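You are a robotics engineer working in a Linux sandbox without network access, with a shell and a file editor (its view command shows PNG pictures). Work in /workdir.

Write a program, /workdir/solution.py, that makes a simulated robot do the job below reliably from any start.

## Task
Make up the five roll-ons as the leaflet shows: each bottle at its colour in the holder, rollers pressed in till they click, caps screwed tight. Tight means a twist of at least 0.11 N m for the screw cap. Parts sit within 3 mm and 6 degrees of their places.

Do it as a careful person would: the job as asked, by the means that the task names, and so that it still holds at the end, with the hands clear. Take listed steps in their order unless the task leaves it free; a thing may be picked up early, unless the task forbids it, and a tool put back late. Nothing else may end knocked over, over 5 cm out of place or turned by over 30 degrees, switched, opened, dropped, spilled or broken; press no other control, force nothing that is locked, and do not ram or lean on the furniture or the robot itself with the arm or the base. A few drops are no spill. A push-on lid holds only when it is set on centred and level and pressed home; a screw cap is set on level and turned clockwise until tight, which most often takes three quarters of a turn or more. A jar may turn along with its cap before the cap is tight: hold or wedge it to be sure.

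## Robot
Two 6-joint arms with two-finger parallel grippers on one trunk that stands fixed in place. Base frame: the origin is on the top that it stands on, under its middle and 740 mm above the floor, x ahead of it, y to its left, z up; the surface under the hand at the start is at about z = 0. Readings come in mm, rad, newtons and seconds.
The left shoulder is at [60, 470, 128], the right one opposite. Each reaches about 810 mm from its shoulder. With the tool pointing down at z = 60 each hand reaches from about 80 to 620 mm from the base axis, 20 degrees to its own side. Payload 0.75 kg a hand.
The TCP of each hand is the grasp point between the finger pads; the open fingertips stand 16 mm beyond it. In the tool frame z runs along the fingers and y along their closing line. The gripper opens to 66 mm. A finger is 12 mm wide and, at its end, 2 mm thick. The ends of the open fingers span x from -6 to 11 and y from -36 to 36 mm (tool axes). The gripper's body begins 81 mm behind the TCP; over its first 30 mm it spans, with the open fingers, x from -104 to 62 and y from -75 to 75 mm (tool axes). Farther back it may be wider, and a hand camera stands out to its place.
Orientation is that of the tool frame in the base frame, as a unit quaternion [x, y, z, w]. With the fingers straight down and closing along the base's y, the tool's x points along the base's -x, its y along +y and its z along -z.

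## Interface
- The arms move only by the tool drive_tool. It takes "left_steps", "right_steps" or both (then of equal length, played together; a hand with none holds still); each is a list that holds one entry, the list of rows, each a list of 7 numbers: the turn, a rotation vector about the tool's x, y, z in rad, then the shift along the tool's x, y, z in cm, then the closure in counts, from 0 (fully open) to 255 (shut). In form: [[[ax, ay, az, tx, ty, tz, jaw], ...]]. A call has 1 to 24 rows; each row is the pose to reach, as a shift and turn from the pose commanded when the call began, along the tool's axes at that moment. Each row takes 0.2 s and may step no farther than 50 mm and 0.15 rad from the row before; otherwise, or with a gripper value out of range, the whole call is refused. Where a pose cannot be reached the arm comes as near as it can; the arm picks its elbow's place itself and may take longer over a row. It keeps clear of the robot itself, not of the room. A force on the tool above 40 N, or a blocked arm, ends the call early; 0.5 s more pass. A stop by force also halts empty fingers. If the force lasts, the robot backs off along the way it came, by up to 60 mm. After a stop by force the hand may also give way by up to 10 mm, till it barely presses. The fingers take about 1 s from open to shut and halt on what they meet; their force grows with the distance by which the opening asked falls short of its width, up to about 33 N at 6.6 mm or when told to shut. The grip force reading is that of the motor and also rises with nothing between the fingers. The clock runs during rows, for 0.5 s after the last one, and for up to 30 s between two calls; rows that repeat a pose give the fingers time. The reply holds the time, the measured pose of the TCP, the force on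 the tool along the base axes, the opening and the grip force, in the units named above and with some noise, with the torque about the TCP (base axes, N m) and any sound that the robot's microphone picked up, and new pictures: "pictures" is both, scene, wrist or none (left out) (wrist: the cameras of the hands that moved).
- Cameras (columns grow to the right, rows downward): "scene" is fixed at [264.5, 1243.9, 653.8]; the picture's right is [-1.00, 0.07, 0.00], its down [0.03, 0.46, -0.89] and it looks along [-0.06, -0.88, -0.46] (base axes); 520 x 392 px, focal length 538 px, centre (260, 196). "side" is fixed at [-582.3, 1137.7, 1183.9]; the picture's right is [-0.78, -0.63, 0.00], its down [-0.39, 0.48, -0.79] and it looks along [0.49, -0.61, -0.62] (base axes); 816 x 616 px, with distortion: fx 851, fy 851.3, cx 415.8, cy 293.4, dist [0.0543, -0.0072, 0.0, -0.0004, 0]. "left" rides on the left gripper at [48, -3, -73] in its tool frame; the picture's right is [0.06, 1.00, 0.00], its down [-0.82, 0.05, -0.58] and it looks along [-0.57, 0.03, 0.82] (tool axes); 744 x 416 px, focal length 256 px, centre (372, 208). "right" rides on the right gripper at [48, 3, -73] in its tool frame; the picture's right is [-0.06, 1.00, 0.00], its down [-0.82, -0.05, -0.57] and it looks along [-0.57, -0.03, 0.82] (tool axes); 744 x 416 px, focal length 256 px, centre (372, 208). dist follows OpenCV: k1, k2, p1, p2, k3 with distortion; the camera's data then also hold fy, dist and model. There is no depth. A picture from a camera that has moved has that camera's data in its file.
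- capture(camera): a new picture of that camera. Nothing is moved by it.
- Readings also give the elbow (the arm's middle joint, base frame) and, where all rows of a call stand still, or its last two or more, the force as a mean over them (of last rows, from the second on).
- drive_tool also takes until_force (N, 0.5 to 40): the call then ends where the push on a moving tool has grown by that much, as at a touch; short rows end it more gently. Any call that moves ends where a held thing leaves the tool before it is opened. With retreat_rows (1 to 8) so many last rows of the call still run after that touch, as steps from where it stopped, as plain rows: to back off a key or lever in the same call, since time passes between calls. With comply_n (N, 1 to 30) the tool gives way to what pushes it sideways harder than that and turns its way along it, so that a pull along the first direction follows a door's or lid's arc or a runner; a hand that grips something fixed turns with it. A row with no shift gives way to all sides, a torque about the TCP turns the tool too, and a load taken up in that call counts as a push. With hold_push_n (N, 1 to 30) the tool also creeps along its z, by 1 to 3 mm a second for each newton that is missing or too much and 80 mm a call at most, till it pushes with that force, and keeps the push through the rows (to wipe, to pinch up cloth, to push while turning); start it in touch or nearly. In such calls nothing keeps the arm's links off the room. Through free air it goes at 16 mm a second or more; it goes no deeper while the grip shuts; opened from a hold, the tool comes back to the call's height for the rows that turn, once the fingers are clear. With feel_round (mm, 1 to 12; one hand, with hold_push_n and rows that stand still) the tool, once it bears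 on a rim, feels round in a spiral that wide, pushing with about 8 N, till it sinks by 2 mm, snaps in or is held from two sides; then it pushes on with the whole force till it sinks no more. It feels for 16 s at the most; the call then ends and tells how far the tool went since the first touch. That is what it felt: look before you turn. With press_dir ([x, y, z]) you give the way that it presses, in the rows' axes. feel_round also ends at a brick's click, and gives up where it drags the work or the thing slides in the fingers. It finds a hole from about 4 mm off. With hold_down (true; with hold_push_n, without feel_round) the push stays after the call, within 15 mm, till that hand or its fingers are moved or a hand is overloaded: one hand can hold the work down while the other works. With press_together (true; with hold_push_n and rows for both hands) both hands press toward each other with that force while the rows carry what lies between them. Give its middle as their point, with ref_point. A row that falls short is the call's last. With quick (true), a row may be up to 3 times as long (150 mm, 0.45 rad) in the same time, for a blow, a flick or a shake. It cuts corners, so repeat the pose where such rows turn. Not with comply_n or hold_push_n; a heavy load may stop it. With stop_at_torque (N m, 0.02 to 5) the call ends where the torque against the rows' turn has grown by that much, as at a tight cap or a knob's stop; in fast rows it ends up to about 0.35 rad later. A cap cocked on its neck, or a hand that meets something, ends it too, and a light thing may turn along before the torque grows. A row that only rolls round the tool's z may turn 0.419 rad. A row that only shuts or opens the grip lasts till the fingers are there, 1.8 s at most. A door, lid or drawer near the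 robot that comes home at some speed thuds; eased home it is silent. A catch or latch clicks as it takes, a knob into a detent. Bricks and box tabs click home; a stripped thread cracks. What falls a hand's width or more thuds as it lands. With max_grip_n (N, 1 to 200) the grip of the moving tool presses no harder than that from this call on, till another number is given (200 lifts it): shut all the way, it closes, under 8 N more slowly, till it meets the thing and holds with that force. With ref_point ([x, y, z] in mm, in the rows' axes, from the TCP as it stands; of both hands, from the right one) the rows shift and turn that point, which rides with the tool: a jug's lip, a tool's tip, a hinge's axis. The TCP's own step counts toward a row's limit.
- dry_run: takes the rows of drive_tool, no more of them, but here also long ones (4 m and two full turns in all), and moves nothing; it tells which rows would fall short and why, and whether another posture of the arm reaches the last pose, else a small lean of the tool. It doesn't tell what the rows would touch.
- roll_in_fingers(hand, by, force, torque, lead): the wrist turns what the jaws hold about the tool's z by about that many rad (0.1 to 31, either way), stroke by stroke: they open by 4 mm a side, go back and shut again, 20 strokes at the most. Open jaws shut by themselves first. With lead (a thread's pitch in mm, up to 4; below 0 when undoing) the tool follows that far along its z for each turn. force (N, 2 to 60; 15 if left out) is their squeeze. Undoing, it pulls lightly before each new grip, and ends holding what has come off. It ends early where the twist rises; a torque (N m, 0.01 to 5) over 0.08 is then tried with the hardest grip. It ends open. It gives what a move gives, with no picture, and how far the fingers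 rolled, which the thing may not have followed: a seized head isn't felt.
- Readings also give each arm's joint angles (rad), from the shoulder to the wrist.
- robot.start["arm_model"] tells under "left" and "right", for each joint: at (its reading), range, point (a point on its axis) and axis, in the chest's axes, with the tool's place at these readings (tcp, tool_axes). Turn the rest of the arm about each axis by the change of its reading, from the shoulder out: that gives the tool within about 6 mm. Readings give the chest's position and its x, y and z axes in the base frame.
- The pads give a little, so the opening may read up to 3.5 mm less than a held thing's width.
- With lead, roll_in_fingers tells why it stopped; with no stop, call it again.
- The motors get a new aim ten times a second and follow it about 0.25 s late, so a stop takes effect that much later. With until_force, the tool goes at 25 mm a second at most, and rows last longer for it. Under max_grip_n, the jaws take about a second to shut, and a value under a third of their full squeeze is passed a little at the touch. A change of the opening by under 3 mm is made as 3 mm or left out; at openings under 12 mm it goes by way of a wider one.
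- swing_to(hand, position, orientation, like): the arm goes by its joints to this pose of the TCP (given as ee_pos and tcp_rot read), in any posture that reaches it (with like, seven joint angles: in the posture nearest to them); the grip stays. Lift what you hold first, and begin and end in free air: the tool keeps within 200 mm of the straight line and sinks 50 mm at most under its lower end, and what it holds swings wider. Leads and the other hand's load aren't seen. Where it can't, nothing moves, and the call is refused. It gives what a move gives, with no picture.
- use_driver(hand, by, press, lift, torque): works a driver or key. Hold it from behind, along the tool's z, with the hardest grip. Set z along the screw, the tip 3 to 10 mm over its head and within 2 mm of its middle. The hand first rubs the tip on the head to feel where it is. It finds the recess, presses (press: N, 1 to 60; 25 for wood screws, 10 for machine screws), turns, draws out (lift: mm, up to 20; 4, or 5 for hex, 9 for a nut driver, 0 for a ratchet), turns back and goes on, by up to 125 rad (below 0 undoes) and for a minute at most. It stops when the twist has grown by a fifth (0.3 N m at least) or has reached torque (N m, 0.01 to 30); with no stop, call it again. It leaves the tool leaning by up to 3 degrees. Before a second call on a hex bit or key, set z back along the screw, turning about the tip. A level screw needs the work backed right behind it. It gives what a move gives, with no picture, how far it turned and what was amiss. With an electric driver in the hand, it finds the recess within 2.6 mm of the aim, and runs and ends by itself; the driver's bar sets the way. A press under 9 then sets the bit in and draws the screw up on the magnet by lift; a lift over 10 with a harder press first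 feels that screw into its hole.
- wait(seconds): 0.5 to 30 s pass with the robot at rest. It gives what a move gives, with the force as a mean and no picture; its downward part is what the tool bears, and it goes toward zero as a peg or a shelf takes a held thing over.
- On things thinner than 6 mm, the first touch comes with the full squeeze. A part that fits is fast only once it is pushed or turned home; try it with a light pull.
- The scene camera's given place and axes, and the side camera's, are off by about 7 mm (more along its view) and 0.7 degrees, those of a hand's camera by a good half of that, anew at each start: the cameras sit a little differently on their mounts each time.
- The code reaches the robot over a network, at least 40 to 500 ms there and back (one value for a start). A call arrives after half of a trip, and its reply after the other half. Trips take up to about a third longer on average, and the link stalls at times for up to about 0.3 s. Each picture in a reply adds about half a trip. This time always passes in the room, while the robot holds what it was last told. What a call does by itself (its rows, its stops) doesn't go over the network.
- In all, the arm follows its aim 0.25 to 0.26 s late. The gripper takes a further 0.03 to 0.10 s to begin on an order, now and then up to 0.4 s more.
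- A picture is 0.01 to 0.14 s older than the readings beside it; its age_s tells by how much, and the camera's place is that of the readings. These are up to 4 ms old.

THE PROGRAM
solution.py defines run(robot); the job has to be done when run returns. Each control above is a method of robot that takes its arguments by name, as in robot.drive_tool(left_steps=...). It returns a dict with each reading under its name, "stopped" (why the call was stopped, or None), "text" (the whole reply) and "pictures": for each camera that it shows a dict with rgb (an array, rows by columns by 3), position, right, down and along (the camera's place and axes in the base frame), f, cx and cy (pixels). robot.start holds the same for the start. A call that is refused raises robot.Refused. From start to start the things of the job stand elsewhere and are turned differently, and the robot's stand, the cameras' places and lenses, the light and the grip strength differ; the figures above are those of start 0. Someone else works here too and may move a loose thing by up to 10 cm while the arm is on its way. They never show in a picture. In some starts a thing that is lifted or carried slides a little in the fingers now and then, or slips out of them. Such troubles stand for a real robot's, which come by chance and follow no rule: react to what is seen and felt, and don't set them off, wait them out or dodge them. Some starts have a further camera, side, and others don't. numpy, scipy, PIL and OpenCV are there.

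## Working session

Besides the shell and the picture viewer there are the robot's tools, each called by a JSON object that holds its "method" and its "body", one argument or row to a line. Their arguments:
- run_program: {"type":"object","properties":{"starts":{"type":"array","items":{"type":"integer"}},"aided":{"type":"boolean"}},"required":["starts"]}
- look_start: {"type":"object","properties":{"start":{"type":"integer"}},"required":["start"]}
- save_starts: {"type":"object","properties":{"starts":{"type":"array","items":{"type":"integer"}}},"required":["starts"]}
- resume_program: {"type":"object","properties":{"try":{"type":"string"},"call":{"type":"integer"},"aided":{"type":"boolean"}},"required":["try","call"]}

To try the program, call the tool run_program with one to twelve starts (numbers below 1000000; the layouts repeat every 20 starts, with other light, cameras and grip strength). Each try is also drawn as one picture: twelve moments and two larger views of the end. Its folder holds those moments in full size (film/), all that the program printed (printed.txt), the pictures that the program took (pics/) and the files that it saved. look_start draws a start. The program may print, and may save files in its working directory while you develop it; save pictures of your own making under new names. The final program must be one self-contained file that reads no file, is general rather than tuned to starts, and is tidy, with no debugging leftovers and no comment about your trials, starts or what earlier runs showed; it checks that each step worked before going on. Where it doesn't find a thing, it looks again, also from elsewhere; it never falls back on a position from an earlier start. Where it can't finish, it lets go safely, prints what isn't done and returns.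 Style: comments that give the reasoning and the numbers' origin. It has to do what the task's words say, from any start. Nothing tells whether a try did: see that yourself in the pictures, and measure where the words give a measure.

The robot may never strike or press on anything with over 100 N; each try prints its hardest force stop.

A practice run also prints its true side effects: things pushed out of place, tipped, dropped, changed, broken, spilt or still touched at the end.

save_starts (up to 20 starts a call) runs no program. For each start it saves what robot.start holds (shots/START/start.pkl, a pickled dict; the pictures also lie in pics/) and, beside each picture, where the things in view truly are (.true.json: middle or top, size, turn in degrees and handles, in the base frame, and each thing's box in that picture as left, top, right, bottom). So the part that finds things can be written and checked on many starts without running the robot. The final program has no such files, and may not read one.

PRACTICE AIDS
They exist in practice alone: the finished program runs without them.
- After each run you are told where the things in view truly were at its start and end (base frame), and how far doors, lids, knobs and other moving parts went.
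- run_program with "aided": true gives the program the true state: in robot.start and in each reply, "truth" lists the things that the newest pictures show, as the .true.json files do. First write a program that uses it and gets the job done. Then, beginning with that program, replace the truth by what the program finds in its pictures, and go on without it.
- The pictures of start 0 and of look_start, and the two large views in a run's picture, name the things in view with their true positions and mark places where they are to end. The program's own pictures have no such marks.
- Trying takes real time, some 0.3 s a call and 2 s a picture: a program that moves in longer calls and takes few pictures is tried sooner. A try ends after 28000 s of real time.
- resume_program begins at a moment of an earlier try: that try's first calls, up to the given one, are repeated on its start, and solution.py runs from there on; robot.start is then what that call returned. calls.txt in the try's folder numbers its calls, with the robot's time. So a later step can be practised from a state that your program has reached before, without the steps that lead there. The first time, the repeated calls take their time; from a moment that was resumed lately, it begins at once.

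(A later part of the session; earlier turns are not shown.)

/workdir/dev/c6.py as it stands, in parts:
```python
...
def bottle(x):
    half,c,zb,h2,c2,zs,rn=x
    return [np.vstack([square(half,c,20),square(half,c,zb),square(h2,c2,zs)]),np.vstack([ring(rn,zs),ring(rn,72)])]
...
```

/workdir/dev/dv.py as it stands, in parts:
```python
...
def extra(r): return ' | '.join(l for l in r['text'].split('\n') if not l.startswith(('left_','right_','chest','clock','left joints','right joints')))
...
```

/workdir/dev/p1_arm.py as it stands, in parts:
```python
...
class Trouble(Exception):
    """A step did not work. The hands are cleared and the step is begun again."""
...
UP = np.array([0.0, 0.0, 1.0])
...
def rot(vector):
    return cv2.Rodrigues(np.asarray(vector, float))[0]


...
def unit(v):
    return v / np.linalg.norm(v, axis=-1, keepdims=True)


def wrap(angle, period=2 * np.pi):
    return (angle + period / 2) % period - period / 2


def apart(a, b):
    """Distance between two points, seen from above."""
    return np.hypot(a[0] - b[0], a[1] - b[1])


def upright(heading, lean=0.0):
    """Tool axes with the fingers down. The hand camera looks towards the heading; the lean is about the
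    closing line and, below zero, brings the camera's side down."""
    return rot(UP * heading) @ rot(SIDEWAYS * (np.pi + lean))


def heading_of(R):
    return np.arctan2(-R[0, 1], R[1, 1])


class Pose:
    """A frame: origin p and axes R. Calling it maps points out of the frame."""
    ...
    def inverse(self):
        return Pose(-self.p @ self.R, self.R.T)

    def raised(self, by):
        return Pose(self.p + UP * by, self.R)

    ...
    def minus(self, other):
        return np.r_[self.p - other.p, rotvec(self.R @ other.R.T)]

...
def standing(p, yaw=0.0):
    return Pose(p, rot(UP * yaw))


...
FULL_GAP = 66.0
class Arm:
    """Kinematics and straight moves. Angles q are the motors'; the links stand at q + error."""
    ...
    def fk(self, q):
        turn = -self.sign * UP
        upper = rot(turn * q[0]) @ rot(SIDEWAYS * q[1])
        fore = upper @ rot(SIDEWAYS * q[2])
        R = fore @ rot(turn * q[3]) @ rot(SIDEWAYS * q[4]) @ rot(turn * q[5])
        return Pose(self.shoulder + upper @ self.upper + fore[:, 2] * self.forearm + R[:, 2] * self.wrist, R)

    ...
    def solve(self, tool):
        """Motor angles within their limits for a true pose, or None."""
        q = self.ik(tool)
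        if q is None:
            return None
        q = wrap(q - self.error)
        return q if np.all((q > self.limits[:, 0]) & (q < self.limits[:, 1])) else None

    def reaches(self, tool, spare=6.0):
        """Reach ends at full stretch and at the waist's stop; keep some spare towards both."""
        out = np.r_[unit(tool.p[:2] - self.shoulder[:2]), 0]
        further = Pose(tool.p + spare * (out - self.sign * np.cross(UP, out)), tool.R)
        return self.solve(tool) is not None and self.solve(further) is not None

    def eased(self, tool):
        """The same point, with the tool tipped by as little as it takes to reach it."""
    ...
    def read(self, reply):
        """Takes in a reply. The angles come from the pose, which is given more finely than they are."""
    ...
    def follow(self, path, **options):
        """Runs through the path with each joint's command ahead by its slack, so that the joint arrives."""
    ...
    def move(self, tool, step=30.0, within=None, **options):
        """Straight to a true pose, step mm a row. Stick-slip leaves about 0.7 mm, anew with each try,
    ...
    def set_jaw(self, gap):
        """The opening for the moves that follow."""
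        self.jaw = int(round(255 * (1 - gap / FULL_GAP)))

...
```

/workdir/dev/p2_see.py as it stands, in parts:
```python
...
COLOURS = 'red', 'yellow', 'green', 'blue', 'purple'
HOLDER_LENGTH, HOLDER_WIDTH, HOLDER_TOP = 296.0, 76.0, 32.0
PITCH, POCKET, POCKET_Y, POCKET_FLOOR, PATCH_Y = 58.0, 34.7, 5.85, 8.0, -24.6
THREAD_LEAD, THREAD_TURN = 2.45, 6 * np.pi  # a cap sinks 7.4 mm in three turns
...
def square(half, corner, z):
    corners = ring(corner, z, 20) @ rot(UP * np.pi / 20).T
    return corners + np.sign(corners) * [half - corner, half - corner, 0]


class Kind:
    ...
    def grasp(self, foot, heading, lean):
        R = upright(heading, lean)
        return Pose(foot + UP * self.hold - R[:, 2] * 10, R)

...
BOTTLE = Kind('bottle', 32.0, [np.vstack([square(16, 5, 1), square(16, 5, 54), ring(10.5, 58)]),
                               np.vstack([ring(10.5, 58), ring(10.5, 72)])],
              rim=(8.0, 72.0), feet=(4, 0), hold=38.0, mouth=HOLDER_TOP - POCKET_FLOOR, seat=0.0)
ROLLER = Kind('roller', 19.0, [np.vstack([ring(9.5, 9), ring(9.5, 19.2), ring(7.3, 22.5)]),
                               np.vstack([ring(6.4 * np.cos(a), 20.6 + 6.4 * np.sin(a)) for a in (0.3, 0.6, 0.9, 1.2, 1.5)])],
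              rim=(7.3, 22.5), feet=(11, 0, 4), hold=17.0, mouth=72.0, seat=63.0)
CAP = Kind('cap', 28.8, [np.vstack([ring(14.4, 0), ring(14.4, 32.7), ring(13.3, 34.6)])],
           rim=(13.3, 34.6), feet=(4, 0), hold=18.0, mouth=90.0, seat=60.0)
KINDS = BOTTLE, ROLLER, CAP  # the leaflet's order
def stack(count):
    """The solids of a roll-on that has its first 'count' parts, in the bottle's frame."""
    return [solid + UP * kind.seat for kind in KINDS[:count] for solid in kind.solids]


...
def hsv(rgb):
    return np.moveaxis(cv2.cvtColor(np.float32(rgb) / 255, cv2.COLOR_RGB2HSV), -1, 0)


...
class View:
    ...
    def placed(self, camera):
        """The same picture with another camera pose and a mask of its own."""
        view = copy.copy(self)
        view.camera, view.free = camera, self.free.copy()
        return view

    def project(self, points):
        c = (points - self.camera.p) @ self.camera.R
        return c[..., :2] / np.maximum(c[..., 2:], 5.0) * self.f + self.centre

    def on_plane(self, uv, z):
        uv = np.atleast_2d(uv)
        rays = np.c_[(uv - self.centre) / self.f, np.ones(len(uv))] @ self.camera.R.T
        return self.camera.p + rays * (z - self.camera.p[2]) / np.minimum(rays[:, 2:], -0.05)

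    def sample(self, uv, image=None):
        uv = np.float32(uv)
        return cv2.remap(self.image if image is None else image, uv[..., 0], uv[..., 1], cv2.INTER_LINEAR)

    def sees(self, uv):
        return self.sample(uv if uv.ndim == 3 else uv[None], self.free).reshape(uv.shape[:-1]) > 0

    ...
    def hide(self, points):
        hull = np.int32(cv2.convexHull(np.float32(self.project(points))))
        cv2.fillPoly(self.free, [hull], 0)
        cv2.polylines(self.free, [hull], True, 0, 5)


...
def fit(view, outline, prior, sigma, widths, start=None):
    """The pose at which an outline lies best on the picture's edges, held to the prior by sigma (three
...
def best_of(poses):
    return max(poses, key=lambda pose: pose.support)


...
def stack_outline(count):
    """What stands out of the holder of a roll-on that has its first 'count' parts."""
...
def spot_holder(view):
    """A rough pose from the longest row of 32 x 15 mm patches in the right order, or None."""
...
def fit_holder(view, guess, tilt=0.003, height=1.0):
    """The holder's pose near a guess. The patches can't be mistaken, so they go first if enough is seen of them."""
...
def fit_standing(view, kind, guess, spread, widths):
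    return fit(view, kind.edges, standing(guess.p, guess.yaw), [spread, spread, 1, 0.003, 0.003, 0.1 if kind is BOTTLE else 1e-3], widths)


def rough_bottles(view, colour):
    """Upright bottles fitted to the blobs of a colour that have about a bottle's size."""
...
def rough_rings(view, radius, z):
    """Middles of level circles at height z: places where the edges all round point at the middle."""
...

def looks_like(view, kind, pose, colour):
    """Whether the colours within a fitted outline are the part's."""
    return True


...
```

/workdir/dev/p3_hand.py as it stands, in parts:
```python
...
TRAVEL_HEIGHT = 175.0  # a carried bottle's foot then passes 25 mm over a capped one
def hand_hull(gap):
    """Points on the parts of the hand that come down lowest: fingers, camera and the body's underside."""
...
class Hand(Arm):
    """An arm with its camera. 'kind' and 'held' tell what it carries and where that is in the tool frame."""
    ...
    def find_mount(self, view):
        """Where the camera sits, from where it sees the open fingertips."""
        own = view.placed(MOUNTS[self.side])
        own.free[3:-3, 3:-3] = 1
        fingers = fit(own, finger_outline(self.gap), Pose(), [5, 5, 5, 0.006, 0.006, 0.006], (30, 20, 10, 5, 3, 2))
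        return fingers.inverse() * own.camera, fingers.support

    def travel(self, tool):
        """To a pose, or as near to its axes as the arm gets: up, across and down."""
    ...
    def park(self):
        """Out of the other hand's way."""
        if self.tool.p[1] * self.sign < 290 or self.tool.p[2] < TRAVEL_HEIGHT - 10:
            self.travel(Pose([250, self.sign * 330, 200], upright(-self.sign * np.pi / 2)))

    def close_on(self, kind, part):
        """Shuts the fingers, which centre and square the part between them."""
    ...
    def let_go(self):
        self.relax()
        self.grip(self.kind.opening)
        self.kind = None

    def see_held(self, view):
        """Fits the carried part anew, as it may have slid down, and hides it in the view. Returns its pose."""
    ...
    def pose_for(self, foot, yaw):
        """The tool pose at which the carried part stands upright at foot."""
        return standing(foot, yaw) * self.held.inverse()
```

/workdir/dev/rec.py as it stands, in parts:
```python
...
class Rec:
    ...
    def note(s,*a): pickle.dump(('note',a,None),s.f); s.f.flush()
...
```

```bash
cd /workdir/dev; python - <<'E'
import re
s=open('p2_see.py').read()
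a=s.index('def looks_like'); 
s=s[:a]+'''def looks_like(view, kind, pose):
    """Whether the colours within a fitted outline are the part's."""
    return True


def spot(view, kind):
    """The parts of a kind that stand in the picture, each with its colour if it is a bottle. Each is tried at
    every height it may stand at, along its line of sight; its size in the picture decides."""
    if kind is BOTTLE:
        mark, rough = 40.0, [(pose.p + UP * 40, pose.yaw, k) for k in range(5) for pose in rough_bottles(view, k)]
    else:
        radius, mark = (14.0, 34.0) if kind is CAP else (6.5, 21.5)  # the cap's top; the ball in its socket
        rough = [(p, 0.0, None) for p in rough_rings(view, radius, mark + np.mean(kind.feet))]
    parts = []
    for p, yaw, colour in rough:
        guesses = [standing(view.on_plane(view.project(p), foot + mark)[0] - UP * mark, yaw) for foot in kind.feet]
        part = best_of(fit_standing(view, kind, guess, 3, (3, 2, 2)) for guess in guesses)
        part.colour = colour
        if part.support > 0.6 and looks_like(view, kind, part):
            parts.append(part)
    return parts


def is_bare(view, p, radius=27.0):
    """Whether the picture shows plain, light table all round p: no edge, no tray, nothing lying there."""
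    grid = np.arange(-radius, radius + 1, 3.0)
    xs, ys = np.meshgrid(p[0] + grid, p[1] + grid)
    uv = view.project(np.dstack([xs, ys, 0 * xs]))
    patch, seen = view.sample(uv), view.sees(uv)
    if seen.mean() < 0.9:
        return False
    _, saturation, value = hsv(patch)
    steps = np.hypot(*np.gradient(value))[seen] / np.median(value)
    return steps.max() < 0.08 and np.median(saturation) < 0.5 and np.median(value) > 0.2
'''
open('p2_see.py','w').write(s)
E
cat > p4_job.py <<'E'
from p3_hand import *  # DEV
# ---------------------------------------------------------------- the job

LEANS = -np.arange(0, 0.56, 0.03)
# Headings for a grip, best first: a quarter turn from the direction given, then further and further off.
SQUARELY = np.pi / 2 * np.array([1, -1, 2, 0])
ALL_ROUND = np.array([side * np.pi / 2 + np.pi / 12 * k for k in sorted(range(-5, 7), key=abs) for side in (1, -1)])
SHORTEST_STROKE = 1.2
CAP_TORQUE = 0.17  # half as much again as the 0.11 N m asked for


def turned_about_grip(tool, lean, angle):
    """The tool turned clockwise, seen from above, about the axis of the part that it grips with this lean."""
    R = rot(upright(0, lean).T @ UP * -angle)
    return tool * Pose(UP * 10 - R @ UP * 10, R)


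class Job:
    def __init__(self, robot):
        self.left, self.right = self.hands = Hand(robot, 'left'), Hand(robot, 'right')
        self.holder = None
        self.done = [0] * 5  # how many parts each roll-on has
        # Places to look from, with the camera nearly straight down; between them they cover the table.
        self.lookouts = [(hand, Pose([x, hand.sign * y, 190], upright(-hand.sign * np.pi / 2, 0.4)))
                         for x, y in ((300, 340), (290, 200), (260, 70), (170, 220), (370, 150), (300, 450))
                         for hand in self.hands]

    def pocket(self, k):
        return self.holder * Pose([(k - 2) * PITCH, POCKET_Y, POCKET_FLOOR])

    def alone(self, hand):
        for other in self.hands:
            if other is not hand:
                other.park()

    def look(self, hand, but=None):
        """A picture in which the roll-ons in the holder are masked."""
        view = hand.look()
        for k, count in enumerate(self.done):
            for solid in stack(count) if k != but else ():
                view.hide(self.pocket(k)(np.maximum(solid, [-np.inf, -np.inf, BOTTLE.mouth])))
        return view

    # ------------------------------------------------------------ calibration

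    def sight(self, hand, view):
        """The holder's pose in the tool frame and its weight, as a list of one or none."""
        guess = spot_holder(view)
        pose = guess and fit_holder(view, guess, tilt=0.1, height=20)
        if not pose or pose.count < 120:
            return []
        self.holder = self.holder or pose
        play = np.diag(np.square([0.7, 0.7, 0.5, 0.004, 0.004, 0.004]))  # the joints' backlash
        spread = np.linalg.inv(pose.info + 1e-6 * np.eye(6)) + play
        return [(hand, hand.q, hand.tool.inverse() * pose, np.linalg.cholesky(np.linalg.inv(spread)).T)]

    def calibrate(self, sights):
        """The joints' errors and the holder's pose for which all sights show one level holder on the table."""
        sigma = np.r_[np.tile([0.02, 0.015, 0.02, 0.05, 0.05, 0.05], 2), 1e3, 1e3, 1e3]

        def misses(x):
            errors, holder = {self.left: x[:6], self.right: x[6:12]}, standing([x[12], x[13], 0], x[14])
            return np.concatenate([weight @ (hand.fk(q + errors[hand]) * seen).minus(holder)
                                   for hand, q, seen, weight in sights] + [x / sigma])

        x = np.r_[self.left.error, self.right.error, self.holder.p[:2], self.holder.yaw]
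        for _ in range(4):
            r = misses(x)
            J = np.array([(misses(x + step * 1e-5) - r) / 1e-5 for step in np.eye(15)]).T
            x -= np.linalg.lstsq(J, r, rcond=None)[0]
        self.left.error, self.right.error, self.holder = x[:6], x[6:12], standing([x[12], x[13], 0], x[14])
        return np.linalg.norm(misses(x)[:-15].reshape(-1, 6), axis=1)

    def viewpoint(self, hand, heading, view):
        """The pose with this heading from which most of the holder is in sight, or None."""
        marks = self.holder([[(k - 2) * PITCH, PATCH_Y + dy, HOLDER_TOP] for k in range(5) for dy in (0, 45)])
        own, best = view.placed(hand.mount), (4, None)
        for along, back, lean in itertools.product((-60, 0, 60), range(0, 201, 50), (-0.2, 0, 0.3)):
            p = self.holder([along, 0, 140])
            tool = Pose(p + back * unit((hand.shoulder - p) * [1, 1, 0]), upright(heading, lean))
            score = own.sees(own.project(tool.inverse()(marks))).sum() - 0.01 * back - 0.005 * abs(along) - abs(lean)
            if score > best[0] and np.hypot(*tool.p[:2]) > 170 and hand.reaches(tool):  # 170: clear of the trunk
                best = score, tool
        return best[1]

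    def survey(self):
        """Finds the cameras' mounts, the holder and, from views of it with the wrists turned, the joints' errors."""
        sights = []
        for hand in self.hands:
            self.alone(hand)
            first, sure = [], False
            for x, y, z, heading, lean in ((260, 150, 220, 1, 0.5), (260, 40, 190, -1, 0), (260, 40, 190, 1, 0.5),
                                           (260, 280, 220, 1, 0.5), (200, 100, 200, -1, 0)):
                hand.move(hand.eased(Pose([x, hand.sign * y, z], upright(hand.sign * heading * np.pi / 2, lean))))
                view = hand.look()
                mount, support = hand.find_mount(view)
                if support > 0.6:
                    hand.mount, sure = mount, True
                first = self.sight(hand, view.placed(hand.tool * hand.mount))
                if sure and (first or sights):
                    break
            sights += first
            if not sights or not sure:
                raise Trouble('the holder was not found')
            self.calibrate(sights)
            for heading in hand.sign * np.array([0.9, -0.2, -1.3, -2.4]):
                tool = self.viewpoint(hand, heading, view)
                if tool:
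                    hand.move(tool)
                    sights += self.sight(hand, hand.look())
                    self.calibrate(sights)

    # ------------------------------------------------------------ choosing grips

    def obstacles(self, kind=None, parts=(), but=None):
        """Upright boxes (pose, half sizes, top) round the holder, the roll-ons in it and some loose parts."""
        boxes = [(self.holder, (HOLDER_LENGTH / 2, HOLDER_WIDTH / 2), HOLDER_TOP)]
        boxes += [(self.pocket(k), (16, 16), POCKET_FLOOR + KINDS[count - 1].seat + KINDS[count - 1].height)
                  for k, count in enumerate(self.done) if count and k != but]
        return boxes + [(part, (kind.width / 2,) * 2, part.p[2] + kind.height) for part in parts]

    @staticmethod
    def fits(hand, tool, gap, boxes, rise, margin=3.0):
        """Whether the hand can stand at a pose, and rise from it, without coming near a box."""
        if not (hand.reaches(tool) and hand.reaches(tool.raised(rise))):
            return False
        hull = tool(hand_hull(gap))
        return not any(np.any(np.all(np.abs(pose.inverse()(hull)[:, :2]) < np.add(half, margin), axis=1)
                              & (hull[:, 2] < top + 3)) for pose, half, top in boxes)

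    def grip_at(self, hand, kind, part, others, leans=LEANS, margin=3.0):
        """The least lean, and the best heading for it, to take a standing part; None if there is none."""
        boxes = self.obstacles(kind, others)
        headings = wrap(part.yaw, np.pi / 2) + SQUARELY if kind is BOTTLE else ALL_ROUND
        for lean, heading in itertools.product(leans, headings):
            tool = kind.grasp(part.p, heading, lean)
            if self.fits(hand, tool, kind.opening, boxes, 40, margin) and abs(hand.solve(tool)[5]) < 2.8:
                return lean, heading
        return None

    def grip_for(self, hand, kind, k):
        """The same, to put a part on roll-on k. With a cap there must also be room for a stroke."""
        foot, boxes = self.pocket(k)(UP * kind.seat), self.obstacles(but=k)
        turns = np.linspace(0, SHORTEST_STROKE, 4) if kind is CAP else [0]
        for lean, heading in itertools.product(LEANS, self.holder.yaw + (SQUARELY if kind is BOTTLE else ALL_ROUND)):
            tools = [kind.grasp(foot, heading - turn, lean) for turn in turns]
            if all(self.fits(hand, tool, kind.opening, boxes, kind.mouth - kind.seat + 8) and abs(hand.solve(tool)[5]) < 2.8
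                   for tool in tools):
                return lean, heading
        return None

    # ------------------------------------------------------------ fetching

    def wanted(self, parts, kind, k):
        return [part for part in parts if (kind is not BOTTLE or part.colour == k) and 60 < part.p[0] < 480]

    def search(self, kind, k):
        """Looks from one lookout after the other. Returns the part, and the others of its kind near it."""
        for hand, tool in sorted(self.lookouts, key=lambda lookout: lookout is not self.lookouts[0]):
            self.alone(hand)
            hand.set_jaw(FULL_GAP)
            hand.travel(tool)
            parts = spot(self.look(hand), kind)
            if self.wanted(parts, kind, k):
                self.lookouts.sort(key=lambda lookout: lookout[1] is not tool)
                part = best_of(self.wanted(parts, kind, k))
                return part, [other for other in parts if other is not part]
        raise Trouble('no %s was found' % kind.name)

    def take(self, hand, kind, k, part, others, lean):
        """Takes a standing part. It may have been moved meanwhile, so it is found again from above and once
        more when it stands between the fingers."""
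        self.alone(hand)
        hand.set_jaw(kind.opening)
        hover = kind.height - kind.hold + 30
        for _ in range(4):
            grip = self.grip_at(hand, kind, part, others, [lean])
            if not grip:
                raise Trouble('the %s can not be gripped where it stands' % kind.name)
            above = kind.grasp(part.p, grip[1], lean).raised(hover)
            if apart(above.p, hand.tool.p) < 8 and abs(wrap(grip[1] - heading_of(hand.tool.R))) < 0.3 and hand.tool.p[2] < above.p[2] + 8:
                break
            hand.travel(above)
            parts = spot(self.look(hand), kind)
            if not self.wanted(parts, kind, k):
                raise Trouble('the %s is no longer there' % kind.name)
            part = min(self.wanted(parts, kind, k), key=lambda other: apart(other.p, part.p))
            others = [other for other in parts if other is not part]
        else:
            raise Trouble('the %s does not stay in one place' % kind.name)
        hand.move(hand.eased(above), 15)
        hand.move(kind.grasp(part.p, grip[1], lean), 10, until_force=15)
        if hand.stopped:
            raise Trouble('the fingers met something')
        hand.move(kind.grasp(part.p, grip[1], lean), within=1.0)
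        seen = fit_standing(self.look(hand), kind, part, 3, (8, 5, 3, 2))
        if seen.support < 0.5:
            raise Trouble('the %s is not between the fingers' % kind.name)
        if apart(seen.p, hand.tool(UP * 10)) > 2:
            hand.move(kind.grasp(seen.p, grip[1], lean), within=1.0)
        hand.close_on(kind, seen)

    def set_down(self, hand, taker=None, lean=0.0):
        """Stands the carried part on bare table, where the taker can grip it with this lean."""
        kind, spots = hand.kind, []
        grid = [np.array([x, y, 0.0]) for x in range(150, 391, 20) for y in range(-200, 201, 20)]
        holder = self.holder.inverse()
        for p in sorted(grid, key=lambda p: apart(p, (240, 0))):
            if np.any(np.abs(holder(p)[:2]) > (HOLDER_LENGTH / 2 + 35, HOLDER_WIDTH / 2 + 35)) and len(spots) < 40:
                yaws = [yaw for yaw in ALL_ROUND if self.fits(hand, hand.pose_for(p, yaw), kind.opening, self.obstacles(), 40, 10)
                        and abs(hand.solve(hand.pose_for(p, yaw))[5]) < 2.8]
                for yaw in yaws[:4]:
                    if self.grip_at(taker or hand, kind, standing(p, yaw), (), [lean], 10):
                        spots.append(standing(p, yaw))
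                        break
        while spots:
            above = hand.pose_for(spots[0].p, spots[0].yaw)
            hand.travel(Pose([*above.p[:2], TRAVEL_HEIGHT], above.R))
            view = self.look(hand)
            hand.see_held(view)
            place = next((spot for spot in spots if is_bare(view, spot.p)), None)
            if place:
                break
            spots = [spot for spot in spots if apart(spot.p, spots[0].p) > 30]
        else:
            raise Trouble('there is no bare place for the %s' % kind.name)
        hand.travel(hand.pose_for(place.p + UP * 25, place.yaw))
        hand.see_held(hand.look())
        hand.move(hand.pose_for(place.p - UP * 2, place.yaw), 5, until_force=12)
        part = standing([*(hand.tool * hand.held).p[:2], 0], place.yaw)
        hand.let_go()
        hand.move(hand.eased(hand.tool.raised(kind.height - kind.hold + 20)), 15)
        return part

    # ------------------------------------------------------------ putting together

    def see_base(self, view, kind, k, guess):
        """The frame of roll-on k as this picture shows it: its pocket for a bottle, else the bottle itself."""
        if kind is BOTTLE:
            offset = self.holder.inverse() * self.pocket(k)
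            holder = fit_holder(view, guess * offset.inverse())
            base, seen = holder * offset, holder.count > 60
        else:
            base = fit(view, stack_outline(KINDS.index(kind)), guess, [2, 2, 1, 0.005, 0.005, 0.05], (8, 5, 3, 2))
            seen = base.support > 0.5
        if not seen:
            raise Trouble('the %s place is not where it was' % COLOURS[k])
        return base

    def offer(self, hand, k, heading):
        """Brings the carried part down to 4 mm over its opening, looking at both on the way."""
        kind, base = hand.kind, self.pocket(k)
        above = hand.pose_for(base(UP * kind.mouth), heading)
        hand.travel(Pose([*above.p[:2], TRAVEL_HEIGHT], above.R))
        for tries, height in enumerate((25, 4, 4, 4, 4, 4, 4)):
            view = self.look(hand, but=k)
            part = hand.see_held(view)
            base = self.see_base(view, kind, k, base)
            if kind is BOTTLE:
                heading += wrap(base.yaw - heading, np.pi / 2)
            miss = part.minus(standing(base(UP * (kind.mouth + 4)), heading))
            if tries > 1 and np.hypot(*miss[:2]) < 0.4 + 0.15 * tries and abs(miss[2]) < 3:
                break
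            hand.move(hand.eased(hand.pose_for(base(UP * (kind.mouth + height)), heading)), 15, within=3 if height > 4 else 0.6)
        return base, heading

    def lower(self, hand, base, heading, height):
        """Lowers the carried part to a height over the base. Where it catches on a rim, the hand feels round."""
        goal = hand.pose_for(base(UP * (height - 2)), heading)
        for attempt in range(4):
            before = hand.tool.p[2]
            hand.move(goal, 4, until_force=12)
            if hand.tool.p[2] < goal.p[2] + 6:
                return
            if attempt:
                self.press(hand, 12, feel_round=4)
        raise Trouble('the %s does not go in' % hand.kind.name)

    @staticmethod
    def press(hand, force, **options):
        hand.play([hand.aim] * 12, hold_push_n=force, press_dir=list(map(float, -hand.tool.R[2])), **options)

    def click_in(self, hand):
        for force in (16, 23, 30):
            if 'snap' in hand.sounds:
                return
            self.press(hand, force)
        if 'snap' not in hand.sounds:
            raise Trouble('the roller did not click')

    def swing(self, hand, k, lean, tool, way):
        """Motor angles for turning about the grip as far as reach, wrist and neighbours allow."""
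        path, boxes = [hand.solve(tool)], self.obstacles(but=k)
        while len(path) <= 44:
            turned = turned_about_grip(tool, lean, way * 0.125 * len(path))
            q = hand.solve(turned)
            if q is None or abs(q[5]) > 2.85 or abs(q[5] - path[-1][5]) > 1 or not self.fits(hand, turned, CAP.opening, boxes, 0, 0):
                break
            path.append(q)
        return path[1:]

    def screw(self, hand, k, base, lean):
        """Turns the cap stroke by stroke till it stalls, and stalls again at once in a fresh grip."""
        turned = 0.0
        while True:
            path = self.swing(hand, k, lean, hand.tool, 1)
            start, gained = hand.q, 0.0
            if path:
                hand.follow(path, stop_at_torque=CAP_TORQUE, hold_push_n=4, press_dir=list(map(float, -hand.tool.R[2])))
                gained = 0.125 * (1 + np.argmin([abs(q[5] - hand.q[5]) for q in path]))
            turned += gained
            if hand.stopped and gained < 0.7:
                break
            if turned > THREAD_TURN + 8:
                raise Trouble('the cap does not get tight')
            heading = heading_of(hand.tool.R)
            hand.let_go()
            foot = base(UP * (CAP.seat + max(THREAD_TURN - turned, 0) * THREAD_LEAD / (2 * np.pi)))
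            back = self.swing(hand, k, lean, CAP.grasp(foot, heading, lean), -1)
            if len(back) < 6:
                raise Trouble('there is no room to turn the cap')
            hand.follow(back)
            hand.move(hand.fk(back[-1] + hand.error), within=0.7)
            hand.close_on(CAP, Pose(foot))
        hand.move(turned_about_grip(hand.tool, lean, -0.1))
        if turned < THREAD_TURN - 2:
            raise Trouble('the cap stalls before it is down')

    def inspect(self, hand, k, count):
        """Whether roll-on k shows its first 'count' parts, each at its height."""
        view = self.look(hand, but=k)
        base = fit(view, stack_outline(count), self.pocket(k), [2, 2, 1, 0.005, 0.005, 0.05], (8, 5, 3, 2))
        return base.support > 0.55

    def add(self, kind, k):
        """Puts the next part on roll-on k."""
        part, others = self.search(kind, k)
        grips = {hand: self.grip_for(hand, kind, k) for hand in self.hands}
        plans = [(-grip[0], not self.grip_at(hand, kind, part, others, grip[:1]), hand.side, hand)
                 for hand, grip in grips.items() if grip]
        if not plans:
            raise Trouble('the %s place is out of reach' % COLOURS[k])
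        _, by_table, _, hand = min(plans)
        lean, heading = grips[hand]
        if by_table:
            takes = [(-grip[0], giver.side, giver) for giver in self.hands
                     for grip in [self.grip_at(giver, kind, part, others)] if grip]
            if not takes:
                raise Trouble('the %s is out of reach' % kind.name)
            self.take(min(takes)[2], kind, k, part, others, -min(takes)[0])
            part, others = self.set_down(min(takes)[2], hand, lean), ()
        self.take(hand, kind, k, part, others, lean)
        base, heading = self.offer(hand, k, heading)
        hand.sounds.clear()
        self.lower(hand, base, heading, kind.seat + {BOTTLE: 0, ROLLER: 1.5, CAP: 7.4}[kind])
        if kind is ROLLER:
            self.click_in(hand)
        if kind is CAP:
            self.screw(hand, k, base, lean)
        hand.let_go()
        hand.move(hand.eased(hand.tool.raised(kind.height - kind.hold + 20)), 15)
        if not self.inspect(hand, k, self.done[k] + 1):
            raise Trouble('the %s does not sit as it should' % kind.name)
        self.done[k] += 1

    def clear_hands(self):
        """After trouble: stands any carried part on the table and lifts the hands clear."""
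        for hand in self.hands:
            if hand.kind and hand.gap > hand.kind.width - 5:
                self.alone(hand)
                self.set_down(hand)
            hand.kind = None
            hand.move(hand.eased(Pose([*hand.tool.p[:2], max(hand.tool.p[2], TRAVEL_HEIGHT)], hand.tool.R)))

    def work(self):
        self.survey()
        for kind, k in itertools.product(KINDS, range(5)):
            for attempts_left in reversed(range(3)):
                try:
                    self.add(kind, k)
                    break
                except Trouble as trouble:
                    print('%s %s: %s' % (COLOURS[k], kind.name, trouble))
                    self.clear_hands()
                    if not attempts_left:
                        raise


def run(robot):
    job = Job(robot)
    try:
        job.work()
    except Trouble as trouble:
        print('Not finished, since %s.' % trouble)
    for hand in job.hands:
        hand.park()
E
cat > build.py <<'E'
"""joins the parts into dev/main.py"""
import os
d=os.path.dirname(os.path.abspath(__file__))
parts=[''.join(l for l in open(f'{d}/{n}.py') if '# DEV' not in l).strip('\n') for n in('p1_arm','p2_see','p3_hand','p4_job')]
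open(d+'/main.py','w').write('\n\n\n'.join(parts)+'\n')
E
cat > trace.py <<'E'
"""dev: runs main with a log of calls (log.pkl) and of method results (trace.txt)"""
import time,pickle,numpy as np,traceback,copy
from rec import Rec
np.set_printoptions(precision=1,suppress=True,linewidth=250)
def show(M,x):
    if isinstance(x,M.Pose):
        s='<%.1f %.1f %.1f y%.0f'%(*x.p,np.degrees(x.yaw))
        if 0.02<x.tilt<2: s+=' t%.0f'%np.degrees(x.tilt)
        if hasattr(x,'support'): s+=' s%.2f n%d'%(x.support,x.count)
        if getattr(x,'colour',None) is not None: s+=' c%d'%x.colour
        return s+'>'
    if isinstance(x,M.Kind): return x.name
    if isinstance(x,M.Arm): return x.side[0].upper()
    if isinstance(x,(M.View,M.Job)) or callable(x): return ''
    if isinstance(x,(list,tuple)): return '['+' '.join(show(M,y) for y in x[:7])+']'
    if isinstance(x,(float,np.floating)): return '%.2f'%x
    return str(x)
def install(M,robot,out):
    depth=[0]
    def wrapf(owner,name,enter=False,extra=None):
        fn=getattr(owner,name); static=isinstance(owner,type) and isinstance(owner.__dict__.get(name),staticmethod)
        def w(*a,**k):
            head=name+'('+','.join(s for s in (show(M,x) for x in a if not(isinstance(x,list) and name!='x')) if s)+')'
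            if enter: out.write('%4d '%robot.n+' '*depth[0]+head+'\n')
            depth[0]+=1
            try: r=fn(*a,**k)
            except Exception as e:
                out.write('%4d '%robot.n+' '*depth[0]+'!! %s %r\n'%(name,e)); raise
            finally: depth[0]-=1; out.flush()
            out.write('%4d '%robot.n+' '*depth[0]+(name if enter else head)+' -> '+(extra(a,r) if extra else show(M,r))+'\n'); out.flush()
            return r
        setattr(owner,name,staticmethod(w) if static else w)
    st=lambda h:'%s F%s gap%.1f %s %s'%(show(M,h.tool),h.force,h.gap,h.stopped or '',[s for s in h.sounds if s][-2:] or '')
    for n in('add','search','take','set_down','offer','screw','clear_hands'): wrapf(M.Job,n,True)
    for n in('inspect','see_base','grip_for'): wrapf(M.Job,n)
    for n in getattr(M,'TRACED',()): wrapf(M.Job,n,True)
    wrapf(M.Job,'calibrate',extra=lambda a,r:'%s L%s R%s %s'%(r,(a[0].left.error*1e3).round(),(a[0].right.error*1e3).round(),show(M,a[0].holder)))
    wrapf(M.Job,'lower',extra=lambda a,r:'foot %s '%(a[2].inverse()*a[1].tool*a[1].held).p+st(a[1]))
    wrapf(M.Job,'press',extra=lambda a,r:st(a[0]))
    wrapf(M.Hand,'find_mount'); wrapf(M,'spot')
    wrapf(M.Hand,'see_held',extra=lambda a,r:show(M,r)+' held'+show(M,a[0].held))
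    wrapf(M.Hand,'close_on',extra=lambda a,r:'gap %.1f held %s'%(a[0].gap,show(M,a[0].held)))
    wrapf(M.Hand,'let_go',extra=lambda a,r:st(a[0]))
    look=M.Hand.look
    def lk(h):
        v=look(h); v.n=robot.n; robot.note('view',robot.n,h.side,h.gap,(h.tool.p,h.tool.R),(h.mount.p,h.mount.R),h.kind and h.kind.name,h.held and (h.held.p,h.held.R)); return v
    M.Hand.look=lk
    play=M.Arm.play
    def pl(h,aims,**o):
        try: play(h,aims,**o)
        finally:
            if h.stopped or h.sounds[-1:] not in([''],[]) or 'stop_at_torque' in o: out.write('%4d      ~ %s %s q5 %.2f\n'%(robot.n,list(o),st(h),h.q[5]))
    M.Arm.play=pl
def go(M,robot,fn=None):
    robot=Rec(robot); out=open('trace.txt','w'); install(M,robot,out); t=time.time(); c=time.process_time()
    try: (fn or M.run)(robot)
    except Exception: out.write(traceback.format_exc()); raise
    finally: out.write('real %.0f cpu %.0f\n'%(time.time()-t,time.process_time()-c)); out.flush()
E
mv trace.py tracer.py; python build.py; python -c "import main"; cat > ../solution.py <<'E'
import sys
sys.path.insert(0,'/workdir/dev')
import main, tracer
def run(robot):
    tracer.go(main,robot)
E
```

```text
(no output)
```

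{"method": "run_program", "body": {
  "starts": [0,3],
  "aided": true
}}

```text
start 0: the program ran to its end; ended at 632 s after 476 calls; force stops 0; side effects: none; picture: runs/021_start0/film.png
truly, at the start (base frame, mm): capping holder middle [218.0, 138.0, 16.0], turned -29.0 degrees; red scent bottle middle [330.0, 418.0, 40.0], turned -74.0 degrees; yellow scent bottle middle [312.0, 480.0, 40.0], turned -74.0 degrees; green scent bottle middle [278.0, 370.0, 40.0], turned -74.0 degrees; blue scent bottle middle [348.0, 357.0, 40.0], turned -74.0 degrees; purple scent bottle middle [260.0, 431.0, 40.0], turned -74.0 degrees; ball roller middle [256.0, -82.0, 24.0], turned -96.0 degrees; screw cap middle [318.0, -89.0, 21.0], turned -96.0 degrees; ball roller middle [251.0, -130.0, 24.0], turned -96.0 degrees; screw cap middle [313.0, -136.0, 21.0], turned -96.0 degrees; ball roller middle [246.0, -178.0, 24.0], turned -96.0 degrees; screw cap middle [308.0, -184.0, 21.0], turned -96.0 degrees; ball roller middle [242.0, -226.0, 24.0], turned -96.0 degrees; screw cap middle [303.0, -232.0, 21.0], turned -96.0 degrees; ball roller middle [237.0, -273.0, 24.0], turned -96.0 degrees; screw cap middle [298.0, -280.0, 21.0], turned -96.0 degrees
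truly, at the end (base frame, mm): capping holder middle [218.0, 138.0, 16.0], turned -29.0 degrees; red scent bottle middle [119.0, 200.0, 44.0], turned -28.0 degrees; yellow scent bottle middle [169.0, 172.0, 44.0], turned -28.0 degrees; green scent bottle middle [221.0, 143.0, 44.0], turned -29.0 degrees; blue scent bottle middle [272.0, 115.0, 44.0], turned -28.0 degrees; purple scent bottle middle [323.0, 89.0, 44.0], turned -29.0 degrees; ball roller middle [255.0, -84.0, 24.0], turned -96.0 degrees; screw cap middle [317.0, -90.0, 21.0], turned -96.0 degrees; ball roller middle [251.0, -132.0, 24.0], turned -96.0 degrees; screw cap middle [312.0, -138.0, 21.0], turned -96.0 degrees; ball roller middle [169.0, 172.0, 84.0], turned -126.0 degrees; screw cap middle [307.0, -186.0, 21.0], turned -96.0 degrees; ball roller middle [236.0, 3.0, 13.0], turned -96.0 degrees; screw cap middle [303.0, -234.0, 21.0], turned -96.0 degrees; ball roller middle [119.0, 200.0, 84.0], turned 32.0 degrees; screw cap middle [298.0, -281.0, 21.0], turned -96.0 degrees
red roller: the roller is no longer there
red roller: the roller does not stay in one place
green roller: the roller is not between the fingers
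green roller: the roller is no longer there
green roller: the roller is no longer there
Not finished, since the roller is no longer there.

start 3: the program ran to its end; ended at 700 s after 434 calls; force stops 0; side effects: none; picture: runs/021_start3/film.png
truly, at the start (base frame, mm): capping holder middle [319.0, -4.0, 16.0], turned -74.0 degrees; red scent bottle middle [356.0, 313.0, 40.0], turned -84.0 degrees; yellow scent bottle middle [349.0, 377.0, 40.0], turned -84.0 degrees; green scent bottle middle [296.0, 275.0, 40.0], turned -84.0 degrees; blue scent bottle middle [362.0, 250.0, 40.0], turned -84.0 degrees; purple scent bottle middle [289.0, 338.0, 40.0], turned -84.0 degrees; ball roller middle [337.0, -217.0, 24.0], turned -93.0 degrees; screw cap middle [399.0, -220.0, 21.0], turned -93.0 degrees; ball roller middle [335.0, -265.0, 24.0], turned -93.0 degrees; screw cap middle [397.0, -268.0, 21.0], turned -93.0 degrees; ball roller middle [332.0, -312.0, 24.0], turned -93.0 degrees; screw cap middle [394.0, -316.0, 21.0], turned -93.0 degrees; ball roller middle [330.0, -360.0, 24.0], turned -93.0 degrees; screw cap middle [391.0, -364.0, 21.0], turned -93.0 degrees; ball roller middle [327.0, -408.0, 24.0], turned -93.0 degrees; screw cap middle [389.0, -412.0, 21.0], turned -93.0 degrees
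truly, at the end (base frame, mm): capping holder middle [318.0, -4.0, 16.0], turned -74.0 degrees; red scent bottle middle [292.0, 110.0, 44.0], turned -166.0 degrees; yellow scent bottle middle [309.0, 53.0, 44.0], turned 105.0 degrees; green scent bottle middle [325.0, -1.0, 44.0], turned -75.0 degrees; blue scent bottle middle [340.0, -57.0, 44.0], turned 104.0 degrees; purple scent bottle middle [356.0, -113.0, 44.0], turned 108.0 degrees; ball roller middle [292.0, 110.0, 84.0], turned -170.0 degrees; screw cap middle [395.0, -221.0, 21.0], turned -92.0 degrees; ball roller middle [220.0, 2.0, 13.0], turned -92.0 degrees; screw cap middle [394.0, -269.0, 21.0], turned -92.0 degrees; ball roller middle [330.0, -314.0, 24.0], turned -92.0 degrees; screw cap middle [392.0, -317.0, 21.0], turned -92.0 degrees; ball roller middle [328.0, -362.0, 24.0], turned -92.0 degrees; screw cap middle [390.0, -365.0, 21.0], turned -92.0 degrees; ball roller middle [326.0, -410.0, 24.0], turned -92.0 degrees; screw cap middle [388.0, -412.0, 21.0], turned -92.0 degrees
green bottle: the green place is not where it was
yellow roller: the roller is no longer there
yellow roller: the roller is no longer there
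yellow roller: the roller is no longer there
Not finished, since the roller is no longer there.
```

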